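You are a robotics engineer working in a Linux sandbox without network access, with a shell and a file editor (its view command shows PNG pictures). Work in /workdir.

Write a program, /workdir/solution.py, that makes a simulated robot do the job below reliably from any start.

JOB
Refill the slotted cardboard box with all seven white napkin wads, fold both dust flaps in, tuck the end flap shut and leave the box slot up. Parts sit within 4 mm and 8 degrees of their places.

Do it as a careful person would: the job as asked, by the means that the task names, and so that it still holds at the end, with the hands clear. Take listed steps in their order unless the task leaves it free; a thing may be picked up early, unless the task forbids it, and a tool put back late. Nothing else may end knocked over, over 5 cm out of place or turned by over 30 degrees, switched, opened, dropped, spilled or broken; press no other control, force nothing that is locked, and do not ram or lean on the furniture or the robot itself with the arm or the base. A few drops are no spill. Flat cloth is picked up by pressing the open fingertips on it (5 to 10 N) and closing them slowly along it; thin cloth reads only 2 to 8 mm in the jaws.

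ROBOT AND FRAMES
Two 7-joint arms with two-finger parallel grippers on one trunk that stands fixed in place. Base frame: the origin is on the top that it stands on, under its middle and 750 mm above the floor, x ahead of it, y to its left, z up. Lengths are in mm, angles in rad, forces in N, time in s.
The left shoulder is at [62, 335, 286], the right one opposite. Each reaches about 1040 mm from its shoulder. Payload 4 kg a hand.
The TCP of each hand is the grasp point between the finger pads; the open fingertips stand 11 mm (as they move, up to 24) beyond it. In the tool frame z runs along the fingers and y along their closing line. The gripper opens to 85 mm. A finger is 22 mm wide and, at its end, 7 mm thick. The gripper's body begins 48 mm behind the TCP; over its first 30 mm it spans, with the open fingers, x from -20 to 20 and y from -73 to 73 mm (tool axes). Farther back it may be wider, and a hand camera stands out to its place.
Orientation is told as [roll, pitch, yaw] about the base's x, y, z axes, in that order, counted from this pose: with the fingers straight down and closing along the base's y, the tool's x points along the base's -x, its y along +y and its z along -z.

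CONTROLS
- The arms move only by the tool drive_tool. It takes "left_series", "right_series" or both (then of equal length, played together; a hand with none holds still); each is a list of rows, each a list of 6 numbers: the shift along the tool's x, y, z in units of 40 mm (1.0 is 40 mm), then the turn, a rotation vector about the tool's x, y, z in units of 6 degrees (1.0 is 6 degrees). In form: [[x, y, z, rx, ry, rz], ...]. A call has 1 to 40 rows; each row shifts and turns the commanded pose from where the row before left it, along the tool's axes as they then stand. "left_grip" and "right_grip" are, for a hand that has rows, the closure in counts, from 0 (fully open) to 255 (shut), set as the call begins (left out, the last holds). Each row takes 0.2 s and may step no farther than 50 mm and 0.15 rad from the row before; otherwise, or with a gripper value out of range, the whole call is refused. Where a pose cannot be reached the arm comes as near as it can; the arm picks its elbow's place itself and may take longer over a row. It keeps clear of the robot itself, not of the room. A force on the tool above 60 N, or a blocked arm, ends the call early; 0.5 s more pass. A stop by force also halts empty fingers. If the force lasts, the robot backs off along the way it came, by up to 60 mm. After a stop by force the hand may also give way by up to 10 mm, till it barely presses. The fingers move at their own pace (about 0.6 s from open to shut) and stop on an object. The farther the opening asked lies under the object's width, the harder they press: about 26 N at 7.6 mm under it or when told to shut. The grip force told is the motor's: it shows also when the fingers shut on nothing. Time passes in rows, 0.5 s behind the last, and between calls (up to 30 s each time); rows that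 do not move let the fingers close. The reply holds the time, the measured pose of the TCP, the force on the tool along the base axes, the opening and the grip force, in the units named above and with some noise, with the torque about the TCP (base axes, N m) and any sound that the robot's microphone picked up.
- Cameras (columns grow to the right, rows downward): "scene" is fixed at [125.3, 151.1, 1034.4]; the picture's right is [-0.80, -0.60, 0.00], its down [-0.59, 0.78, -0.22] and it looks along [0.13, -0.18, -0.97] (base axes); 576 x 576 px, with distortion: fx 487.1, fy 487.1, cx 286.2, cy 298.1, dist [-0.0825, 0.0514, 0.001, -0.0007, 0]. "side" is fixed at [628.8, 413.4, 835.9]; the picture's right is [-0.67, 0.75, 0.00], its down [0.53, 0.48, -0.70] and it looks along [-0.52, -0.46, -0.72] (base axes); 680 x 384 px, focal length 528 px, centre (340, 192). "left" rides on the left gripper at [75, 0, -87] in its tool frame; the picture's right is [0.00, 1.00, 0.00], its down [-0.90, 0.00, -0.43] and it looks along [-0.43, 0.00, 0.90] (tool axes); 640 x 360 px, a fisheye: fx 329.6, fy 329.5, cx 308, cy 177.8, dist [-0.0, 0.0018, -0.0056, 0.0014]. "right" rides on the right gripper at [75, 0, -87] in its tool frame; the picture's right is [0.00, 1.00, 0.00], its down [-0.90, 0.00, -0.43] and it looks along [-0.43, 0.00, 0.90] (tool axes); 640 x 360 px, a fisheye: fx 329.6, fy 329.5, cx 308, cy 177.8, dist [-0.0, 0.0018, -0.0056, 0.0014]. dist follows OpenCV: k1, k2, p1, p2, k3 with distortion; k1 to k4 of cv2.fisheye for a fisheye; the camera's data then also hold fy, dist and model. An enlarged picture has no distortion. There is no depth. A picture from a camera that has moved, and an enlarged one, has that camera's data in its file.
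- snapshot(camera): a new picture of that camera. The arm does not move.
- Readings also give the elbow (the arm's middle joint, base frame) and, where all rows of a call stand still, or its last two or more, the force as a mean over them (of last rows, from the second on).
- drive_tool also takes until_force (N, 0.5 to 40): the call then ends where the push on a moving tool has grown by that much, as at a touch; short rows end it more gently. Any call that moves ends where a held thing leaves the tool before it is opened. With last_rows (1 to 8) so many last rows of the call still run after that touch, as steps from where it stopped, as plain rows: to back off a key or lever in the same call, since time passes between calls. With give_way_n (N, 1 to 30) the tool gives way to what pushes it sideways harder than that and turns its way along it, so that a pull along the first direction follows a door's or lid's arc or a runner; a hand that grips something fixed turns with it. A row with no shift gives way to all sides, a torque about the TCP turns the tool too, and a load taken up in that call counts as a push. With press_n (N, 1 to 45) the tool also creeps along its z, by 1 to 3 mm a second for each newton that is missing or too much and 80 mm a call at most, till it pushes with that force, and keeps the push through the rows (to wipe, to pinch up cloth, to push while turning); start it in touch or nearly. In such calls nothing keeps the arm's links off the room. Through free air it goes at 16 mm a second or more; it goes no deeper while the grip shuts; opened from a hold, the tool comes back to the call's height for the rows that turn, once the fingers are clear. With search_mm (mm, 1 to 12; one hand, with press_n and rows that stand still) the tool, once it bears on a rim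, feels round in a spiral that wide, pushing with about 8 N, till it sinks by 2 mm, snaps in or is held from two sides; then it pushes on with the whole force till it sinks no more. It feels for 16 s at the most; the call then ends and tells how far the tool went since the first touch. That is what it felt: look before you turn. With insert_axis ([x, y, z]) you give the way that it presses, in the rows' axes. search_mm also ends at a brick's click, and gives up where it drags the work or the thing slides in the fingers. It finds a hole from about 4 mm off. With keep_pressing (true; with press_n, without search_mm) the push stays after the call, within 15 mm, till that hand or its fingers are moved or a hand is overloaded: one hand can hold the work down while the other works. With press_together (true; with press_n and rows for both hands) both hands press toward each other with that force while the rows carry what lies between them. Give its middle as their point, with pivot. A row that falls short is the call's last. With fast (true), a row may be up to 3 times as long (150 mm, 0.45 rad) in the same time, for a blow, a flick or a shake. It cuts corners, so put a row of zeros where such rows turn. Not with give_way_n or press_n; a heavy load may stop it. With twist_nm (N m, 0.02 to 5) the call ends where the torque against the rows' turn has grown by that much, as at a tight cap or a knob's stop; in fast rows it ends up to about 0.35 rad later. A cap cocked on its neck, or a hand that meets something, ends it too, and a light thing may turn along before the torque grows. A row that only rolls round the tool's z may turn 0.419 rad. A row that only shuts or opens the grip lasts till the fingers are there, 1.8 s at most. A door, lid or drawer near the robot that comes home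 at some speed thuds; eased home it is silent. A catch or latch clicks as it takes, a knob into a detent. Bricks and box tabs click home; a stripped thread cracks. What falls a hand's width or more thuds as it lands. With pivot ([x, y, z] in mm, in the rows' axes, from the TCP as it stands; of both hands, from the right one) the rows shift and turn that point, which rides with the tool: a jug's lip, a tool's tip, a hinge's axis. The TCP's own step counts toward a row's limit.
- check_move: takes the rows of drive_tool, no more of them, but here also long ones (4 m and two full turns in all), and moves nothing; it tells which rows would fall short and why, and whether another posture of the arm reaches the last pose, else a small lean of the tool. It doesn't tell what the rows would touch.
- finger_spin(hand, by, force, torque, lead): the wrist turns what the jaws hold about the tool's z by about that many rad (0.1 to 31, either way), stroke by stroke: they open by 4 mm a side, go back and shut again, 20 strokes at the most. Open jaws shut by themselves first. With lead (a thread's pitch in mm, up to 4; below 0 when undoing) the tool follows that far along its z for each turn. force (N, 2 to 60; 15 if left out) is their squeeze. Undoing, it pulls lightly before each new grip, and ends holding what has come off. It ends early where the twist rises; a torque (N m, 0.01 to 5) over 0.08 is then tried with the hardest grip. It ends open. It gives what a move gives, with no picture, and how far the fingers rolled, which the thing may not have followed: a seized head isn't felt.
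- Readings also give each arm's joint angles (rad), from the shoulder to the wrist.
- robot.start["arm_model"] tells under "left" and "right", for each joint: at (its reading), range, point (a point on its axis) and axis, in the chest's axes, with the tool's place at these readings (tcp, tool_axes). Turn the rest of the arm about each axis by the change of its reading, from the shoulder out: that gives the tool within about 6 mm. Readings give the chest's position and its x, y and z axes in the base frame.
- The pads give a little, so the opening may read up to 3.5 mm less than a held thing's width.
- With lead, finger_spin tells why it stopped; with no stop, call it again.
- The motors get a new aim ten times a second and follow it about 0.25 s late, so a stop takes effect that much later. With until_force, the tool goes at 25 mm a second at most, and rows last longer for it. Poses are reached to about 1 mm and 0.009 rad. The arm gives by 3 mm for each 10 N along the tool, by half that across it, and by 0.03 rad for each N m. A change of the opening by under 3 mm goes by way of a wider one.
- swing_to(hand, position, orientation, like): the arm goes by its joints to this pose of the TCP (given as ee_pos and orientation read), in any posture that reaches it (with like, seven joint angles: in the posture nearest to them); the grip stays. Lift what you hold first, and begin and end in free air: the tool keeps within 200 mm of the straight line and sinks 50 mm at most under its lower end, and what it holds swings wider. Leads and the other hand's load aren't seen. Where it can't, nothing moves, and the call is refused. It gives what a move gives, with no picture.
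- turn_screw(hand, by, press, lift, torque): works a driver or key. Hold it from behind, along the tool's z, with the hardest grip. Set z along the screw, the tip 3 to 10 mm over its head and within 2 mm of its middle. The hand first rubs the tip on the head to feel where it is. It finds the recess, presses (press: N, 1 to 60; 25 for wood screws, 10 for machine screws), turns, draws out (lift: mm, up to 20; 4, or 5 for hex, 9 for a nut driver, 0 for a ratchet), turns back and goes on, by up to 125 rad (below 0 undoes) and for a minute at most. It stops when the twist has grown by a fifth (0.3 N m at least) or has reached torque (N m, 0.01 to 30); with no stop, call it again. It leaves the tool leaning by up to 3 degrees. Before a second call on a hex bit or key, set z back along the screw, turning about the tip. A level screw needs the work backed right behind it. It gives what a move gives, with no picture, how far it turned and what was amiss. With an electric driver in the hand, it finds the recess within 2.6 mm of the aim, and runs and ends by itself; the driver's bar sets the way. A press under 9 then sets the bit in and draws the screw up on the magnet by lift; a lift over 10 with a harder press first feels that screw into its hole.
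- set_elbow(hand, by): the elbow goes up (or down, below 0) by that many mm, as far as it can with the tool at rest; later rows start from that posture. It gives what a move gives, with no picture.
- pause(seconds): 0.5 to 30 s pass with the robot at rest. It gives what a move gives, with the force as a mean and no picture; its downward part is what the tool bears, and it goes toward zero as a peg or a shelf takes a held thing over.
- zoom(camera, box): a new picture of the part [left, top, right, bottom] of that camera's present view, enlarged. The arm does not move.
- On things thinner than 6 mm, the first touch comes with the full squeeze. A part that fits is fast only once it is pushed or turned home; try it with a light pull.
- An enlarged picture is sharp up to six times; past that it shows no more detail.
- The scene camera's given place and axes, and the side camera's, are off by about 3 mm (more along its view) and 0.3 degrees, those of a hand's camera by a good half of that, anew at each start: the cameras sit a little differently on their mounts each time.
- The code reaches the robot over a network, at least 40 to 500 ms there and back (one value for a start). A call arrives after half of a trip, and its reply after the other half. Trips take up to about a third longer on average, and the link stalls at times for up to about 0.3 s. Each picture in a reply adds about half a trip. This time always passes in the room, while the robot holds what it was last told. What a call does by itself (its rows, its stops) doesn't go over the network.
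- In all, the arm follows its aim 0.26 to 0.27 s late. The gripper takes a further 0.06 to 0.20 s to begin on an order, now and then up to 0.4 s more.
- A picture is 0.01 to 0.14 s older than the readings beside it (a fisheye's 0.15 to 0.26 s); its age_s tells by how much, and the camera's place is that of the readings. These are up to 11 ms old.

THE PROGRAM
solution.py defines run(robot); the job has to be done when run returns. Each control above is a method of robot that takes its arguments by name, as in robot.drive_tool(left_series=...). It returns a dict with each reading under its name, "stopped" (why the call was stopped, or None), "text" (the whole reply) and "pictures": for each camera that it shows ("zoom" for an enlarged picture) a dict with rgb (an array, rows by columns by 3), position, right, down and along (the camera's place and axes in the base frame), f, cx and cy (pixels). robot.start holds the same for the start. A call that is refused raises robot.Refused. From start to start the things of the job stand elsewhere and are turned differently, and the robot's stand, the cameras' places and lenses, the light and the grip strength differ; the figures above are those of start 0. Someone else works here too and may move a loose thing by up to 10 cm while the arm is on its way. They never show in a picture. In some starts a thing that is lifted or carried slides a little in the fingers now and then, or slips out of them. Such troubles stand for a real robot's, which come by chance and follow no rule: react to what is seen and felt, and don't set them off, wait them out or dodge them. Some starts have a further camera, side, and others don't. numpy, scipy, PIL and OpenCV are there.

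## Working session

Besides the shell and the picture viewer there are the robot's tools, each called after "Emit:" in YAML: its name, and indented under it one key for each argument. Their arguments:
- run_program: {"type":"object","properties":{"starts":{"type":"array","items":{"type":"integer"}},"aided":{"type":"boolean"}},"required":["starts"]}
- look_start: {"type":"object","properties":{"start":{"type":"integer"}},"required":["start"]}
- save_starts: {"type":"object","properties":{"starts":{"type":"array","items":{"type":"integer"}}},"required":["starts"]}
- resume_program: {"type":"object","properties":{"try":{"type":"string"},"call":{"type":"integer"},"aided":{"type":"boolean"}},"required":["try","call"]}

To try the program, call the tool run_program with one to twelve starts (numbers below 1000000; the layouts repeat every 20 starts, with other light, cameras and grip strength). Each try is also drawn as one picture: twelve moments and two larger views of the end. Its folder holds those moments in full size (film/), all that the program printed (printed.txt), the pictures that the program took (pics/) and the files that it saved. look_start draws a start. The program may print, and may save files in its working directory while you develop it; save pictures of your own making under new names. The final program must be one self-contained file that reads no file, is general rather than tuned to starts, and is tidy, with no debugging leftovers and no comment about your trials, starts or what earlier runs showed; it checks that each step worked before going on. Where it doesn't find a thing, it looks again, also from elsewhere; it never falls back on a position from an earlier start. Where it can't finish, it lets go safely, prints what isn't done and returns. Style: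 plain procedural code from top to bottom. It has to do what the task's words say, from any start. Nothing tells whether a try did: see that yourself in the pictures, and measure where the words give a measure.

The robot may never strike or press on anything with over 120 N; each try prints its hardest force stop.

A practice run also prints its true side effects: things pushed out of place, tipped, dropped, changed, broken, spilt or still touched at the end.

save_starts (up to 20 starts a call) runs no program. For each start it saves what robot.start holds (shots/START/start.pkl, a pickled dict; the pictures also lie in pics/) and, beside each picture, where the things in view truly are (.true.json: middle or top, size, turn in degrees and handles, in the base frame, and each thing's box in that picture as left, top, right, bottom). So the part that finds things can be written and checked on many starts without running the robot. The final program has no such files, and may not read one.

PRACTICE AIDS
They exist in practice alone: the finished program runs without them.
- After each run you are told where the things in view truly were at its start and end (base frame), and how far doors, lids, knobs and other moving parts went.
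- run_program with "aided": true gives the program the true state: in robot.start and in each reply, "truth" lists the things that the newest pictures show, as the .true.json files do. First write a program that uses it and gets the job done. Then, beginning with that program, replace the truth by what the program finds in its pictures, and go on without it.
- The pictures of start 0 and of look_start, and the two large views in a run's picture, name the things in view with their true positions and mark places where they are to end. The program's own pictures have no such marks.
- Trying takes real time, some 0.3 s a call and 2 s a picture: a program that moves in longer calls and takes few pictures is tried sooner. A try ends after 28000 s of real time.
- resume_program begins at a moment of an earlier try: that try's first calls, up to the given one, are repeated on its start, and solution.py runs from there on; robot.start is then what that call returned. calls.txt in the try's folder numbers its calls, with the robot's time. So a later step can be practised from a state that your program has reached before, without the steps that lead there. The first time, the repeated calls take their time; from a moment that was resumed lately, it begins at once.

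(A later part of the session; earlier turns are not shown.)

Emit:
run_program:
  starts: [108,109,110,111,112,113,114,115,116,117]

```text
start 108: the program ran to its end; ended at 469 s after 227 calls; force stops 0; side effects: none; picture: runs/049_start108/film.png
truly, at the start (base frame, mm): slotted cardboard box middle [180.0, 80.0, 41.0], turned 88.0 degrees; white napkin wad middle [401.0, -240.0, 61.0], turned 80.0 degrees; white napkin wad middle [360.0, -233.0, 61.0], turned 80.0 degrees; white napkin wad middle [318.0, -226.0, 61.0], turned 80.0 degrees; white napkin wad middle [277.0, -219.0, 61.0], turned 80.0 degrees; white napkin wad middle [235.0, -212.0, 61.0], turned 80.0 degrees; white napkin wad middle [194.0, -205.0, 61.0], turned 80.0 degrees; white napkin wad middle [153.0, -198.0, 61.0], turned 80.0 degrees; front dust flap middle [243.0, -28.0, 39.0], turned to 111.0 degrees (shut 0.0, open 120.0)
truly, at the end (base frame, mm): slotted cardboard box middle [178.0, 82.0, 41.0], turned 88.0 degrees; white napkin wad middle [169.0, 95.0, 6.0], turned -92.0 degrees; white napkin wad middle [170.0, 95.0, 15.0], turned -92.0 degrees; white napkin wad middle [180.0, 95.0, 23.0], turned -92.0 degrees; white napkin wad middle [185.0, 94.0, 31.0], turned -92.0 degrees; white napkin wad middle [181.0, 95.0, 40.0], turned -92.0 degrees; white napkin wad middle [182.0, 95.0, 48.0], turned -92.0 degrees; white napkin wad middle [181.0, 95.0, 57.0], turned -92.0 degrees; tuck tab middle [173.0, -43.0, 76.0], turned to 43.6 degrees (shut 0.0, open 80.0); front dust flap middle [218.0, -11.0, 39.0], turned to 10.2 degrees (shut 0.0, open 120.0); rear dust flap middle [131.0, -8.0, 39.0], turned to 10.2 degrees (shut 0.0, open 120.0);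 box end flap middle [174.0, -28.0, 36.0], turned to 29.6 degrees (shut 0.0, open 90.0); wooden peg rack middle [272.0, -218.0, 28.0], turned 81.0 degrees; artificial rose bunch middle [-156.0, 195.0, 129.0], turned 90.0 degrees; flower pot middle [-178.0, 172.0, 40.0], turned 102.0 degrees
truly, parts that move: front dust flap turns from 0 (shut) to 120 (open) degrees: 111 at the start, 1.8 to 111 on the way, 10.2 at the end; box end flap turns from 0 (shut) to 90 (open) degrees: 61.4 at the start, 0.6 to 75 on the way, 29.6 at the end; tuck tab turns from 0 (shut) to 80 (open) degrees: 45 at the start, 42.7 to 80 on the way, 43.6 at the end; rear dust flap turns from 0 (shut) to 120 (open) degrees: 111.1 at the start, -0.2 to 111.1 on the way, 10.2 at the end
Stopped: the end flap did not tuck in. Not done: tucking the end flap, leaving the box slot up.

start 109: the program ran to its end; ended at 447 s after 196 calls; force stops 0; side effects: none; picture: runs/049_start109/film.png
truly, at the start (base frame, mm): slotted cardboard box middle [230.0, 30.0, 41.0], turned 88.0 degrees; white napkin wad middle [416.0, -321.0, 61.0], turned 66.0 degrees; white napkin wad middle [377.0, -304.0, 61.0], turned 66.0 degrees; white napkin wad middle [339.0, -287.0, 61.0], turned 66.0 degrees; white napkin wad middle [300.0, -270.0, 61.0], turned 66.0 degrees; white napkin wad middle [262.0, -253.0, 61.0], turned 66.0 degrees; white napkin wad middle [224.0, -236.0, 61.0], turned 66.0 degrees; white napkin wad middle [185.0, -219.0, 61.0], turned 66.0 degrees; front dust flap middle [293.0, -78.0, 39.0], turned to 111.0 degrees (shut 0.0, open 120.0); tuck tab middle [224.0, -129.0, 46.0], turned to 45.0 degrees (shut 0.0, open 80.0); box end flap middle [225.0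, -94.0, 20.0], turned to 61.4 degrees (shut 0.0, open 90.0); wooden peg rack middle [300.0, -270.0, 28.0], turned 66.0 degrees
truly, at the end (base frame, mm): slotted cardboard box middle [230.0, 33.0, 41.0], turned 88.0 degrees; white napkin wad middle [237.0, 46.0, 31.0], turned -92.0 degrees; white napkin wad middle [240.0, 45.0, 57.0], turned -92.0 degrees; box end flap middle [227.0, -57.0, 42.0], turned to -0.0 degrees (shut 0.0, open 90.0); front dust flap middle [271.0, -57.0, 39.0], turned to 1.5 degrees (shut 0.0, open 120.0); rear dust flap middle [184.0, -54.0, 39.0], turned to 1.5 degrees (shut 0.0, open 120.0); wooden peg rack middle [311.0, -275.0, 28.0], turned 66.0 degrees; artificial rose bunch middle [-106.0, 145.0, 129.0], turned 90.0 degrees; flower pot middle [-128.0, 122.0, 40.0], turned 102.0 degrees
truly, parts that move: front dust flap turns from 0 (shut) to 120 (open) degrees: 111 at the start, 0.4 to 111 on the way, 1.5 at the end; tuck tab turns from 0 (shut) to 80 (open) degrees: 45 at the start, -23.3 to 45 on the way, 3.1 at the end; box end flap turns from 0 (shut) to 90 (open) degrees: 61.4 at the start, -0 to 75.1 on the way, -0 at the end; rear dust flap turns from 0 (shut) to 120 (open) degrees: 111.1 at the start, -2.9 to 111.1 on the way, 1.5 at the end
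The box is filled, shut and lies slot up.

start 110: the program ran to its end; ended at 493 s after 199 calls; force stops 0; side effects: none; picture: runs/049_start110/film.png
truly, at the start (base frame, mm): slotted cardboard box middle [180.0, 80.0, 41.0], turned 88.0 degrees; white napkin wad middle [400.0, -278.0, 61.0], turned 78.0 degrees; white napkin wad middle [359.0, -269.0, 61.0], turned 78.0 degrees; white napkin wad middle [318.0, -261.0, 61.0], turned 78.0 degrees; white napkin wad middle [277.0, -252.0, 61.0], turned 78.0 degrees; white napkin wad middle [236.0, -244.0, 61.0], turned 78.0 degrees; white napkin wad middle [195.0, -235.0, 61.0], turned 78.0 degrees; white napkin wad middle [154.0, -227.0, 61.0], turned 78.0 degrees; front dust flap middle [243.0, -28.0, 39.0], turned to 111.0 degrees (shut 0.0, open 120.0); wooden peg rack middle [277.0, -252.0, 28.0], turned 78.0 degrees
truly, at the end (base frame, mm): slotted cardboard box middle [180.0, 83.0, 41.0], turned 88.0 degrees; white napkin wad middle [183.0, 96.0, 6.0], turned -92.0 degrees; white napkin wad middle [189.0, 95.0, 15.0], turned -92.0 degrees; white napkin wad middle [182.0, 96.0, 23.0], turned -92.0 degrees; white napkin wad middle [189.0, 95.0, 31.0], turned -92.0 degrees; white napkin wad middle [185.0, 96.0, 40.0], turned -92.0 degrees; white napkin wad middle [185.0, 96.0, 48.0], turned -92.0 degrees; white napkin wad middle [189.0, 95.0, 57.0], turned -92.0 degrees; tuck tab middle [176.0, 1.0, 79.0], turned to 3.1 degrees (shut 0.0, open 80.0); box end flap middle [176.0, -8.0, 42.0], turned to -0.0 degrees (shut 0.0, open 90.0); front dust flap middle [220.0, -7.0, 39.0], turned to 1.5 degrees (shut 0.0, open 120.0); rear dust flap middle [133.0, -4.0, 39.0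], turned to 1.5 degrees (shut 0.0, open 120.0); wooden peg rack middle [279.0, -253.0, 28.0], turned 79.0 degrees; artificial rose bunch middle [-157.0, 195.0, 129.0], turned 90.0 degrees; flower pot middle [-178.0, 172.0, 40.0], turned 102.0 degrees
truly, parts that move: front dust flap turns from 0 (shut) to 120 (open) degrees: 111 at the start, 1.5 to 111 on the way, 1.5 at the end; box end flap turns from 0 (shut) to 90 (open) degrees: 61.4 at the start, -0 to 75.1 on the way, -0 at the end; tuck tab turns from 0 (shut) to 80 (open) degrees: 45 at the start, -18.4 to 45 on the way, 3.1 at the end; rear dust flap turns from 0 (shut) to 120 (open) degrees: 111.1 at the start, 0.3 to 111.1 on the way, 1.5 at the end
The box is filled, shut and lies slot up.

start 111: the program ran to its end; ended at 426 s after 198 calls; force stops 0; side effects: none; picture: runs/049_start111/film.png
truly, at the start (base frame, mm): slotted cardboard box middle [180.0, 80.0, 41.0], turned 88.0 degrees; white napkin wad middle [397.0, -167.0, 61.0], turned 87.0 degrees; white napkin wad middle [355.0, -164.0, 61.0], turned 87.0 degrees; white napkin wad middle [313.0, -161.0, 61.0], turned 87.0 degrees; white napkin wad middle [271.0, -159.0, 61.0], turned 87.0 degrees; white napkin wad middle [229.0, -156.0, 61.0], turned 87.0 degrees; white napkin wad middle [187.0, -154.0, 61.0], turned 87.0 degrees; white napkin wad middle [145.0, -153.0, 61.0], turned 87.0 degrees; wooden peg rack middle [271.0, -159.0, 28.0], turned 87.0 degrees; front dust flap middle [244.0, -27.0, 39.0], turned to 111.5 degrees (shut 0.0, open 120.0); tuck tab middle [174.0, -77.0, 47.0], turned to 42.2 degrees (shut 0.0, open 80.0)
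truly, at the end (base frame, mm): slotted cardboard box middle [180.0, 80.0, 41.0], turned 88.0 degrees; white napkin wad middle [178.0, 93.0, 6.0], turned -92.0 degrees; white napkin wad middle [189.0, 93.0, 15.0], turned -92.0 degrees; white napkin wad middle [183.0, 93.0, 23.0], turned -92.0 degrees; white napkin wad middle [182.0, 93.0, 31.0], turned -92.0 degrees; white napkin wad middle [189.0, 93.0, 40.0], turned -92.0 degrees; white napkin wad middle [187.0, 93.0, 48.0], turned -92.0 degrees; white napkin wad middle [182.0, 93.0, 57.0], turned -92.0 degrees; tuck tab middle [177.0, -2.0, 79.0], turned to 3.1 degrees (shut 0.0, open 80.0); box end flap middle [177.0, -10.0, 42.0], turned to -0.0 degrees (shut 0.0, open 90.0); front dust flap middle [220.0, -9.0, 39.0], turned to 1.5 degrees (shut 0.0, open 120.0); wooden peg rack middle [267.0, -158.0, 28.0], turned 88.0 degrees; artificial rose bunch middle [-156.0, 195.0, 129.0], turned 90.0 degrees; flower pot middle [-178.0, 172.0, 40.0], turned 102.0 degrees
truly, parts that move: front dust flap turns from 0 (shut) to 120 (open) degrees: 111.5 at the start, 1.5 to 111.5 on the way, 1.5 at the end; tuck tab turns from 0 (shut) to 80 (open) degrees: 42.2 at the start, -24.5 to 44.9 on the way, 3.1 at the end; box end flap turns from 0 (shut) to 90 (open) degrees: 60.7 at the start, -0 to 75 on the way, -0 at the end; rear dust flap turns from 0 (shut) to 120 (open) degrees: 111.5 at the start, 1.5 to 111.6 on the way, 1.5 at the end
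The box is filled, shut and lies slot up.

start 112: the program ran to its end; ended at 455 s after 202 calls; force stops 0; side effects: none; picture: runs/049_start112/film.png
truly, at the start (base frame, mm): slotted cardboard box middle [230.0, 30.0, 41.0], turned 88.0 degrees; white napkin wad middle [444.0, -231.0, 61.0], turned 108.0 degrees; white napkin wad middle [404.0, -243.0, 61.0], turned 108.0 degrees; white napkin wad middle [364.0, -256.0, 61.0], turned 108.0 degrees; white napkin wad middle [324.0, -269.0, 61.0], turned 108.0 degrees; white napkin wad middle [284.0, -282.0, 61.0], turned 108.0 degrees; white napkin wad middle [244.0, -295.0, 61.0], turned 108.0 degrees; white napkin wad middle [204.0, -307.0, 61.0], turned 108.0 degrees; front dust flap middle [293.0, -78.0, 39.0], turned to 111.0 degrees (shut 0.0, open 120.0); tuck tab middle [224.0, -129.0, 46.0], turned to 45.0 degrees (shut 0.0, open 80.0); box end flap middle [225.0, -94.0, 20.0], turned to 61.4 degrees (shut 0.0, open 90.0); wooden peg rack middle [324.0, -269.0, 28.0], turned 108.0 degrees
truly, at the end (base frame, mm): slotted cardboard box middle [231.0, 34.0, 41.0], turned 88.0 degrees; white napkin wad middle [239.0, 47.0, 6.0], turned -92.0 degrees; white napkin wad middle [230.0, 47.0, 15.0], turned -92.0 degrees; white napkin wad middle [229.0, 47.0, 23.0], turned -92.0 degrees; white napkin wad middle [228.0, 47.0, 31.0], turned -92.0 degrees; white napkin wad middle [239.0, 46.0, 40.0], turned -92.0 degrees; white napkin wad middle [239.0, 46.0, 48.0], turned -92.0 degrees; white napkin wad middle [239.0, 46.0, 57.0], turned -92.0 degrees; tuck tab middle [229.0, -48.0, 79.0], turned to 3.1 degrees (shut 0.0, open 80.0); front dust flap middle [272.0, -56.0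, 39.0], turned to 1.5 degrees (shut 0.0, open 120.0); box end flap middle [228.0, -57.0, 42.0], turned to -0.0 degrees (shut 0.0, open 90.0); rear dust flap middle [185.0, -53.0, 39.0], turned to 1.5 degrees (shut 0.0, open 120.0); wooden peg rack middle [326.0, -268.0, 28.0], turned 109.0 degrees; artificial rose bunch middle [-106.0, 145.0, 129.0], turned 90.0 degrees; flower pot middle [-128.0, 122.0, 40.0], turned 102.0 degrees
truly, parts that move: front dust flap turns from 0 (shut) to 120 (open) degrees: 111 at the start, -0.9 to 111 on the way, 1.5 at the end; tuck tab turns from 0 (shut) to 80 (open) degrees: 45 at the start, -23.9 to 45 on the way, 3.1 at the end; box end flap turns from 0 (shut) to 90 (open) degrees: 61.4 at the start, -0 to 75 on the way, -0 at the end; rear dust flap turns from 0 (shut) to 120 (open) degrees: 111.1 at the start, 1.5 to 111.1 on the way, 1.5 at the end
The box is filled, shut and lies slot up.

start 113: the program ran to its end; ended at 411 s after 204 calls; force stops 0; side effects: none; picture: runs/049_start113/film.png
truly, at the start (base frame, mm): slotted cardboard box middle [180.0, 80.0, 41.0], turned 88.0 degrees; white napkin wad middle [390.0, -168.0, 61.0], turned 88.0 degrees; white napkin wad middle [348.0, -167.0, 61.0], turned 88.0 degrees; white napkin wad middle [306.0, -166.0, 61.0], turned 88.0 degrees; white napkin wad middle [264.0, -164.0, 61.0], turned 88.0 degrees; white napkin wad middle [222.0, -163.0, 61.0], turned 88.0 degrees; white napkin wad middle [181.0, -161.0, 61.0], turned 88.0 degrees; white napkin wad middle [139.0, -160.0, 61.0], turned 88.0 degrees; front dust flap middle [243.0, -28.0, 39.0], turned to 111.0 degrees (shut 0.0, open 120.0); wooden peg rack middle [264.0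, -164.0, 28.0], turned 88.0 degrees
truly, at the end (base frame, mm): slotted cardboard box middle [180.0, 80.0, 41.0], turned 88.0 degrees; white napkin wad middle [174.0, 93.0, 6.0], turned -92.0 degrees; white napkin wad middle [189.0, 93.0, 15.0], turned -92.0 degrees; white napkin wad middle [182.0, 93.0, 23.0], turned -92.0 degrees; white napkin wad middle [185.0, 93.0, 31.0], turned -92.0 degrees; white napkin wad middle [189.0, 93.0, 40.0], turned -92.0 degrees; white napkin wad middle [186.0, 93.0, 48.0], turned -92.0 degrees; white napkin wad middle [179.0, 93.0, 57.0], turned -92.0 degrees; tuck tab middle [178.0, -2.0, 79.0], turned to 3.1 degrees (shut 0.0, open 80.0); box end flap middle [177.0, -10.0, 42.0], turned to -0.0 degrees (shut 0.0, open 90.0); front dust flap middle [221.0, -9.0, 39.0], turned to 1.5 degrees (shut 0.0, open 120.0); rear dust flap middle [134.0, -6.0, 39.0], turned to 1.5 degrees (shut 0.0, open 120.0); wooden peg rack middle [261.0, -164.0, 28.0], turned 89.0 degrees; artificial rose bunch middle [-157.0, 195.0, 129.0], turned 90.0 degrees; flower pot middle [-178.0, 172.0, 40.0], turned 102.0 degrees
truly, parts that move: front dust flap turns from 0 (shut) to 120 (open) degrees: 111 at the start, 1.5 to 111 on the way, 1.5 at the end; box end flap turns from 0 (shut) to 90 (open) degrees: 61.4 at the start, -0 to 75 on the way, -0 at the end; tuck tab turns from 0 (shut) to 80 (open) degrees: 45 at the start, -25.1 to 45 on the way, 3.1 at the end; rear dust flap turns from 0 (shut) to 120 (open) degrees: 111.1 at the start, 1.5 to 111.1 on the way, 1.5 at the end
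The box is filled, shut and lies slot up.

start 114: the program ran to its end; ended at 559 s after 230 calls; force stops 0; side effects: none; picture: runs/049_start114/film.png
truly, at the start (base frame, mm): slotted cardboard box middle [230.0, 30.0, 41.0], turned 88.0 degrees; white napkin wad middle [439.0, -238.0, 61.0], turned 101.0 degrees; white napkin wad middle [398.0, -246.0, 61.0], turned 101.0 degrees; white napkin wad middle [357.0, -254.0, 61.0], turned 101.0 degrees; white napkin wad middle [315.0, -261.0, 61.0], turned 101.0 degrees; white napkin wad middle [274.0, -269.0, 61.0], turned 101.0 degrees; white napkin wad middle [233.0, -277.0, 61.0], turned 101.0 degrees; white napkin wad middle [191.0, -285.0, 61.0], turned 101.0 degrees; front dust flap middle [293.0, -78.0, 39.0], turned to 111.0 degrees (shut 0.0, open 120.0); tuck tab middle [224.0, -129.0, 46.0], turned to 45.0 degrees (shut 0.0, open 80.0); box end flap middle [225.0, -94.0, 20.0], turned to 61.4 degrees (shut 0.0, open 90.0)
truly, at the end (base frame, mm): slotted cardboard box middle [227.0, 34.0, 41.0], turned 88.0 degrees; white napkin wad middle [235.0, 46.0, 6.0], turned -92.0 degrees; white napkin wad middle [236.0, 46.0, 15.0], turned -92.0 degrees; white napkin wad middle [235.0, 46.0, 23.0], turned -92.0 degrees; white napkin wad middle [237.0, 46.0, 31.0], turned -92.0 degrees; white napkin wad middle [235.0, 46.0, 40.0], turned -92.0 degrees; white napkin wad middle [229.0, 46.0, 48.0], turned -92.0 degrees; white napkin wad middle [237.0, 46.0, 57.0], turned -92.0 degrees; tuck tab middle [224.0, -48.0, 79.0], turned to 3.1 degrees (shut 0.0, open 80.0); box end flap middle [224.0, -56.0, 42.0], turned to -0.0 degrees (shut 0.0, open 90.0); front dust flap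 middle [268.0, -56.0, 39.0], turned to 1.5 degrees (shut 0.0, open 120.0); rear dust flap middle [180.0, -52.0, 39.0], turned to 1.5 degrees (shut 0.0, open 120.0); wooden peg rack middle [306.0, -262.0, 28.0], turned 103.0 degrees; artificial rose bunch middle [-106.0, 145.0, 129.0], turned 90.0 degrees; flower pot middle [-128.0, 122.0, 40.0], turned 102.0 degrees
truly, parts that move: front dust flap turns from 0 (shut) to 120 (open) degrees: 111 at the start, 0.5 to 111 on the way, 1.5 at the end; tuck tab turns from 0 (shut) to 80 (open) degrees: 45 at the start, -28.5 to 45 on the way, 3.1 at the end; box end flap turns from 0 (shut) to 90 (open) degrees: 61.4 at the start, -0 to 75 on the way, -0 at the end; rear dust flap turns from 0 (shut) to 120 (open) degrees: 111.1 at the start, 1.5 to 111.1 on the way, 1.5 at the end
Stopped: the end flap did not tuck in. Not done: tucking the end flap, leaving the box slot up.

start 115: the program ran to its end; ended at 412 s after 197 calls; force stops 0; side effects: none; picture: runs/049_start115/film.png
truly, at the start (base frame, mm): slotted cardboard box middle [180.0, 80.0, 41.0], turned 88.0 degrees; white napkin wad middle [400.0, -298.0, 61.0], turned 70.0 degrees; white napkin wad middle [361.0, -284.0, 61.0], turned 70.0 degrees; white napkin wad middle [322.0, -269.0, 61.0], turned 70.0 degrees; white napkin wad middle [282.0, -254.0, 61.0], turned 70.0 degrees; white napkin wad middle [243.0, -240.0, 61.0], turned 70.0 degrees; white napkin wad middle [203.0, -225.0, 61.0], turned 70.0 degrees; white napkin wad middle [164.0, -211.0, 61.0], turned 70.0 degrees; front dust flap middle [243.0, -28.0, 39.0], turned to 111.0 degrees (shut 0.0, open 120.0); wooden peg rack middle [282.0, -254.0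, 28.0], turned 70.0 degrees; tuck tab middle [174.0, -79.0, 46.0], turned to 45.0 degrees (shut 0.0, open 80.0)
truly, at the end (base frame, mm): slotted cardboard box middle [179.0, 83.0, 41.0], turned 88.0 degrees; white napkin wad middle [184.0, 96.0, 6.0], turned -92.0 degrees; white napkin wad middle [188.0, 95.0, 15.0], turned -92.0 degrees; white napkin wad middle [172.0, 96.0, 23.0], turned -92.0 degrees; white napkin wad middle [174.0, 96.0, 31.0], turned -92.0 degrees; white napkin wad middle [187.0, 95.0, 40.0], turned -92.0 degrees; white napkin wad middle [188.0, 95.0, 48.0], turned -92.0 degrees; white napkin wad middle [180.0, 96.0, 57.0], turned -92.0 degrees; tuck tab middle [176.0, 1.0, 79.0], turned to 3.1 degrees (shut 0.0, open 80.0); front dust flap middle [220.0, -7.0, 39.0], turned to 1.5 degrees (shut 0.0, open 120.0); box end flap middle [176.0, -8.0, 42.0], turned to -0.0 degrees (shut 0.0, open 90.0); rear dust flap middle [132.0, -4.0, 39.0], turned to 1.5 degrees (shut 0.0, open 120.0); wooden peg rack middle [291.0, -257.0, 28.0], turned 71.0 degrees; artificial rose bunch middle [-156.0, 195.0, 129.0], turned 90.0 degrees; flower pot middle [-178.0, 172.0, 40.0], turned 102.0 degrees
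truly, parts that move: front dust flap turns from 0 (shut) to 120 (open) degrees: 111 at the start, 1.5 to 111 on the way, 1.5 at the end; tuck tab turns from 0 (shut) to 80 (open) degrees: 45 at the start, -20.9 to 45 on the way, 3.1 at the end; box end flap turns from 0 (shut) to 90 (open) degrees: 61.4 at the start, -0 to 75.1 on the way, -0 at the end; rear dust flap turns from 0 (shut) to 120 (open) degrees: 111.1 at the start, -0.5 to 111.1 on the way, 1.5 at the end
The box is filled, shut and lies slot up.

start 116: the program ran to its end; ended at 552 s after 261 calls; force stops 0; side effects: none; picture: runs/049_start116/film.png
truly, at the start (base frame, mm): slotted cardboard box middle [180.0, 80.0, 41.0], turned 88.0 degrees; white napkin wad middle [406.0, -270.0, 61.0], turned 75.0 degrees; white napkin wad middle [366.0, -259.0, 61.0], turned 75.0 degrees; white napkin wad middle [325.0, -248.0, 61.0], turned 75.0 degrees; white napkin wad middle [285.0, -237.0, 61.0], turned 75.0 degrees; white napkin wad middle [244.0, -226.0, 61.0], turned 75.0 degrees; white napkin wad middle [204.0, -215.0, 61.0], turned 75.0 degrees; white napkin wad middle [163.0, -204.0, 61.0], turned 75.0 degrees; front dust flap middle [243.0, -28.0, 39.0], turned to 111.0 degrees (shut 0.0, open 120.0)
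truly, at the end (base frame, mm): slotted cardboard box middle [180.0, 80.0, 41.0], turned 88.0 degrees; white napkin wad middle [173.0, 93.0, 6.0], turned -92.0 degrees; white napkin wad middle [185.0, 92.0, 15.0], turned -92.0 degrees; white napkin wad middle [177.0, 93.0, 23.0], turned -92.0 degrees; white napkin wad middle [186.0, 92.0, 31.0], turned -92.0 degrees; white napkin wad middle [189.0, 92.0, 40.0], turned -92.0 degrees; white napkin wad middle [189.0, 92.0, 48.0], turned -92.0 degrees; white napkin wad middle [187.0, 92.0, 57.0], turned -92.0 degrees; tuck tab middle [177.0, -2.0, 79.0], turned to 3.1 degrees (shut 0.0, open 80.0); box end flap middle [177.0, -11.0, 42.0], turned to -0.0 degrees (shut 0.0, open 90.0); front dust flap middle [221.0, -10.0, 39.0], turned to 1.5 degrees (shut 0.0, open 120.0); rear dust flap middle [133.0, -7.0, 39.0], turned to 1.5 degrees (shut 0.0, open 120.0); wooden peg rack middle [294.0, -239.0, 28.0], turned 75.0 degrees; artificial rose bunch middle [-157.0, 195.0, 129.0], turned 90.0 degrees; flower pot middle [-178.0, 172.0, 40.0], turned 102.0 degrees
truly, parts that move: front dust flap turns from 0 (shut) to 120 (open) degrees: 111 at the start, 1.5 to 111 on the way, 1.5 at the end; box end flap turns from 0 (shut) to 90 (open) degrees: 61.4 at the start, -0 to 75 on the way, -0 at the end; tuck tab turns from 0 (shut) to 80 (open) degrees: 45 at the start, -27.7 to 45 on the way, 3.1 at the end; rear dust flap turns from 0 (shut) to 120 (open) degrees: 111.1 at the start, 0.1 to 111.1 on the way, 1.5 at the end
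The box is filled, shut and lies slot up.

start 117: the program ran to its end; ended at 435 s after 204 calls; force stops 0; side effects: none; picture: runs/049_start117/film.png
truly, at the start (base frame, mm): slotted cardboard box middle [180.0, 80.0, 41.0], turned 88.0 degrees; white napkin wad middle [405.0, -258.0, 61.0], turned 74.0 degrees; white napkin wad middle [365.0, -246.0, 61.0], turned 74.0 degrees; white napkin wad middle [324.0, -234.0, 61.0], turned 74.0 degrees; white napkin wad middle [284.0, -222.0, 61.0], turned 74.0 degrees; white napkin wad middle [244.0, -210.0, 61.0], turned 74.0 degrees; white napkin wad middle [203.0, -199.0, 61.0], turned 74.0 degrees; white napkin wad middle [163.0, -187.0, 61.0], turned 74.0 degrees; front dust flap middle [243.0, -28.0, 39.0], turned to 111.0 degrees (shut 0.0, open 120.0); wooden peg rack middle [284.0, -222.0, 28.0], turned 74.0 degrees; tuck tab middle [174.0, -79.0, 46.0], turned to 45.0 degrees (shut 0.0, open 80.0)
truly, at the end (base frame, mm): slotted cardboard box middle [180.0, 82.0, 41.0], turned 88.0 degrees; white napkin wad middle [176.0, 95.0, 6.0], turned -92.0 degrees; white napkin wad middle [189.0, 94.0, 15.0], turned -92.0 degrees; white napkin wad middle [187.0, 94.0, 23.0], turned -92.0 degrees; white napkin wad middle [189.0, 94.0, 31.0], turned -92.0 degrees; white napkin wad middle [187.0, 94.0, 40.0], turned -92.0 degrees; white napkin wad middle [185.0, 94.0, 48.0], turned -92.0 degrees; white napkin wad middle [189.0, 94.0, 57.0], turned -92.0 degrees; tuck tab middle [178.0, -1.0, 79.0], turned to 3.1 degrees (shut 0.0, open 80.0); box end flap middle [177.0, -9.0, 42.0], turned to -0.0 degrees (shut 0.0, open 90.0); front dust flap middle [221.0, -8.0, 39.0],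 turned to 1.5 degrees (shut 0.0, open 120.0); rear dust flap middle [134.0, -5.0, 39.0], turned to 1.5 degrees (shut 0.0, open 120.0); wooden peg rack middle [291.0, -224.0, 28.0], turned 75.0 degrees; artificial rose bunch middle [-156.0, 195.0, 129.0], turned 90.0 degrees; flower pot middle [-178.0, 172.0, 40.0], turned 102.0 degrees
truly, parts that move: front dust flap turns from 0 (shut) to 120 (open) degrees: 111 at the start, 1.5 to 111 on the way, 1.5 at the end; tuck tab turns from 0 (shut) to 80 (open) degrees: 45 at the start, -23.3 to 45 on the way, 3.1 at the end; box end flap turns from 0 (shut) to 90 (open) degrees: 61.4 at the start, -0 to 75 on the way, -0 at the end; rear dust flap turns from 0 (shut) to 120 (open) degrees: 111.1 at the start, 1.5 to 111.1 on the way, 1.5 at the end
The box is filled, shut and lies slot up.
```

```bash
cd /workdir && ls runs/049_start108 runs/049_start108/pics | tail -40 && tail -45 runs/049_start108/calls.txt | cut -c1-220
```

```text
162_right.json
162_right.png
168_left.json
168_left.png
172_left.json
172_left.png
178_left.json
178_left.png
179_left.json
179_left.png
182_right.json
182_right.png
184_right.json
184_right.png
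190_left.json
190_left.png
195_left.json
195_left.png
200_left.json
200_left.png
201_left.json
201_left.png
204_left.json
204_left.png
220_right.json
220_right.png
221_left.json
221_left.png
230_right.json
230_right.png
233_left.json
233_left.png
242_right.json
242_right.png
245_left.json
245_left.png
254_right.json
254_right.png
262_left.json
262_left.png
183 353.3 s drive_tool
184 355.3 s drive_tool
185 357.0 s drive_tool
186 357.1 s snapshot
187 357.2 s snapshot
188 360.8 s drive_tool
189 363.0 s drive_tool
190 370.7 s drive_tool
191 372.3 s drive_tool
192 374.5 s drive_tool
193 376.9 s drive_tool
194 380.5 s drive_tool
195 380.5 s snapshot
196 381.9 s drive_tool
197 386.3 s drive_tool
198 386.3 s snapshot
199 390.0 s drive_tool
200 392.1 s drive_tool
201 399.7 s drive_tool
202 401.5 s drive_tool
203 403.2 s drive_tool
204 405.8 s drive_tool
205 409.4 s drive_tool
206 409.4 s snapshot
207 410.8 s drive_tool
208 415.0 s drive_tool
209 415.0 s snapshot
210 418.7 s drive_tool
211 420.8 s drive_tool
212 428.6 s drive_tool
213 430.6 s drive_tool
214 433.1 s drive_tool
215 435.6 s drive_tool
216 439.2 s drive_tool
217 439.2 s snapshot
218 440.6 s drive_tool
219 444.8 s drive_tool
220 453.4 s drive_tool
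221 454.6 s drive_tool
222 455.8 s swing_to
223 461.4 s drive_tool
224 461.5 s snapshot
225 464.5 s drive_tool
226 466.7 s drive_tool
227 469.2 s drive_tool
```

View /workdir/runs/049_start108/film.png

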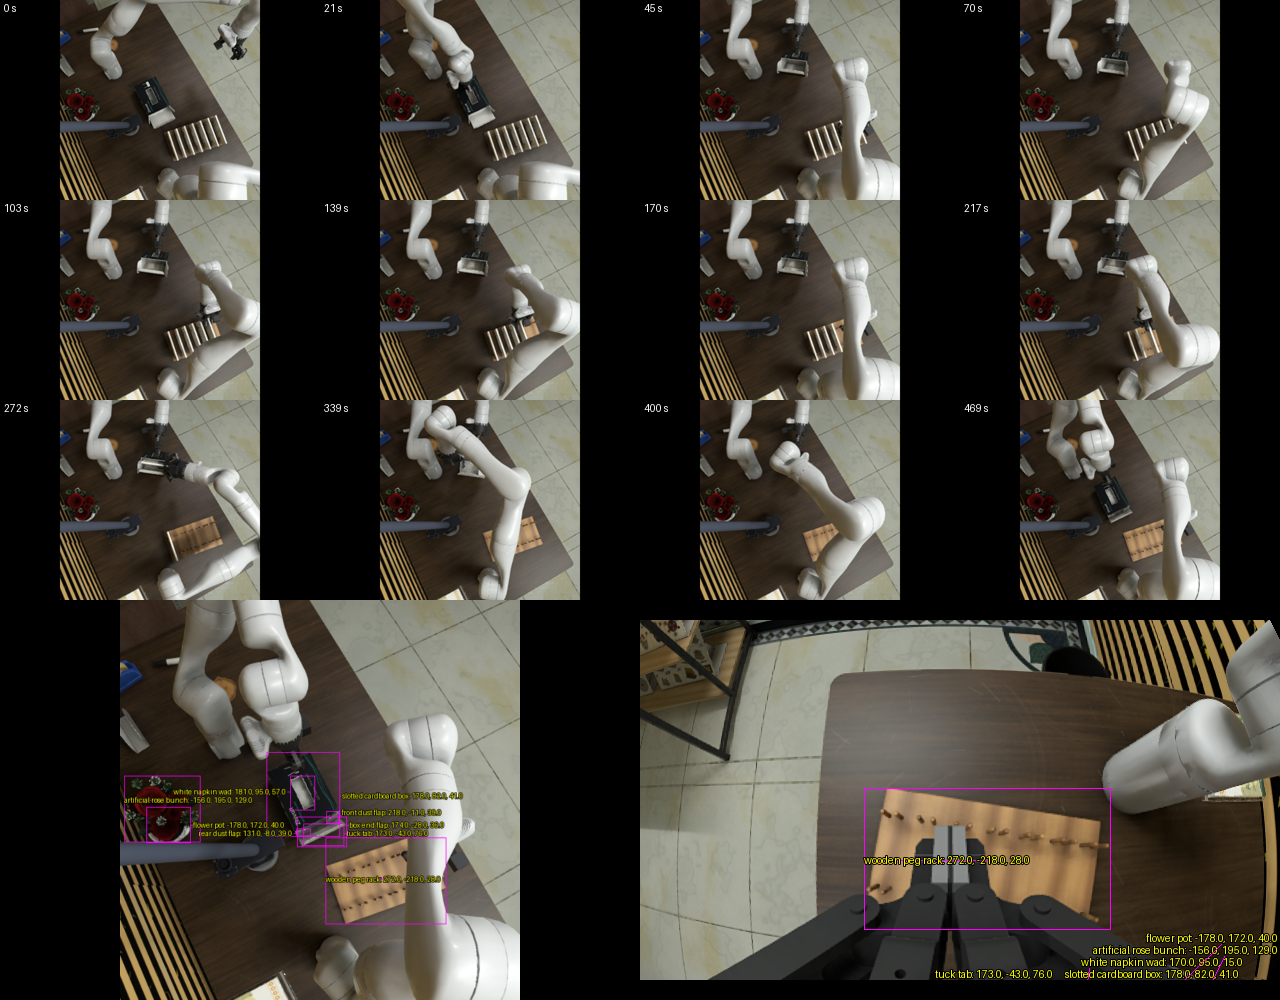

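```bash
cd /workdir && cat mont.py; ls runs/049_start114/pics | grep png | tail -12; ls runs/049_start115/pics | grep png | tail -7; python3 - <<'EOF'
import cv2,numpy as np,glob
def mont(files,out,cols=3):
    ims=[cv2.imread(f) for f in files]
    for im,f in zip(ims,files): cv2.putText(im,f.split('/')[-3][-8:]+' '+f.split('/')[-1],(5,20),0,0.6,(0,255,255),2)
    while len(ims)%cols: ims.append(np.zeros_like(ims[0]))
    cv2.imwrite(out,np.vstack([np.hstack(ims[i:i+cols]) for i in range(0,len(ims),cols)]))
f=sorted(glob.glob('runs/049_start108/pics/*.png'))[-8:]
mont(f,'v/f108.png',2)
f=sorted(glob.glob('runs/049_start114/pics/*.png'))[-8:]
mont(f,'v/f114.png',2)
EOF
```

```text
import sys
from PIL import Image, ImageDraw
out=sys.argv[1]; cols=int(sys.argv[2]); w=int(sys.argv[3]); fs=sys.argv[4:]
ims=[Image.open(f).convert('RGB') for f in fs]
ims=[i.resize((w,int(i.height*w/i.width)),Image.LANCZOS) for i in ims]
rows=[ims[i:i+cols] for i in range(0,len(ims),cols)]
hs=[max(i.height for i in r) for r in rows]
M=Image.new('RGB',(w*cols,sum(hs)))
y=0;k=0
for r,h in zip(rows,hs):
    for j,i in enumerate(r):
        ImageDraw.Draw(i).text((3,3),fs[k].split('/')[-1],fill=(255,255,0)); k+=1
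        M.paste(i,(j*w,y))
    y+=h
M.save(out)
197_left.png
203_left.png
204_left.png
209_left.png
224_right.png
225_left.png
235_right.png
239_left.png
248_right.png
251_left.png
260_right.png
268_left.png
195_left.png
197_left.png
213_right.png
214_left.png
223_right.png
228_left.png
233_left.png
```

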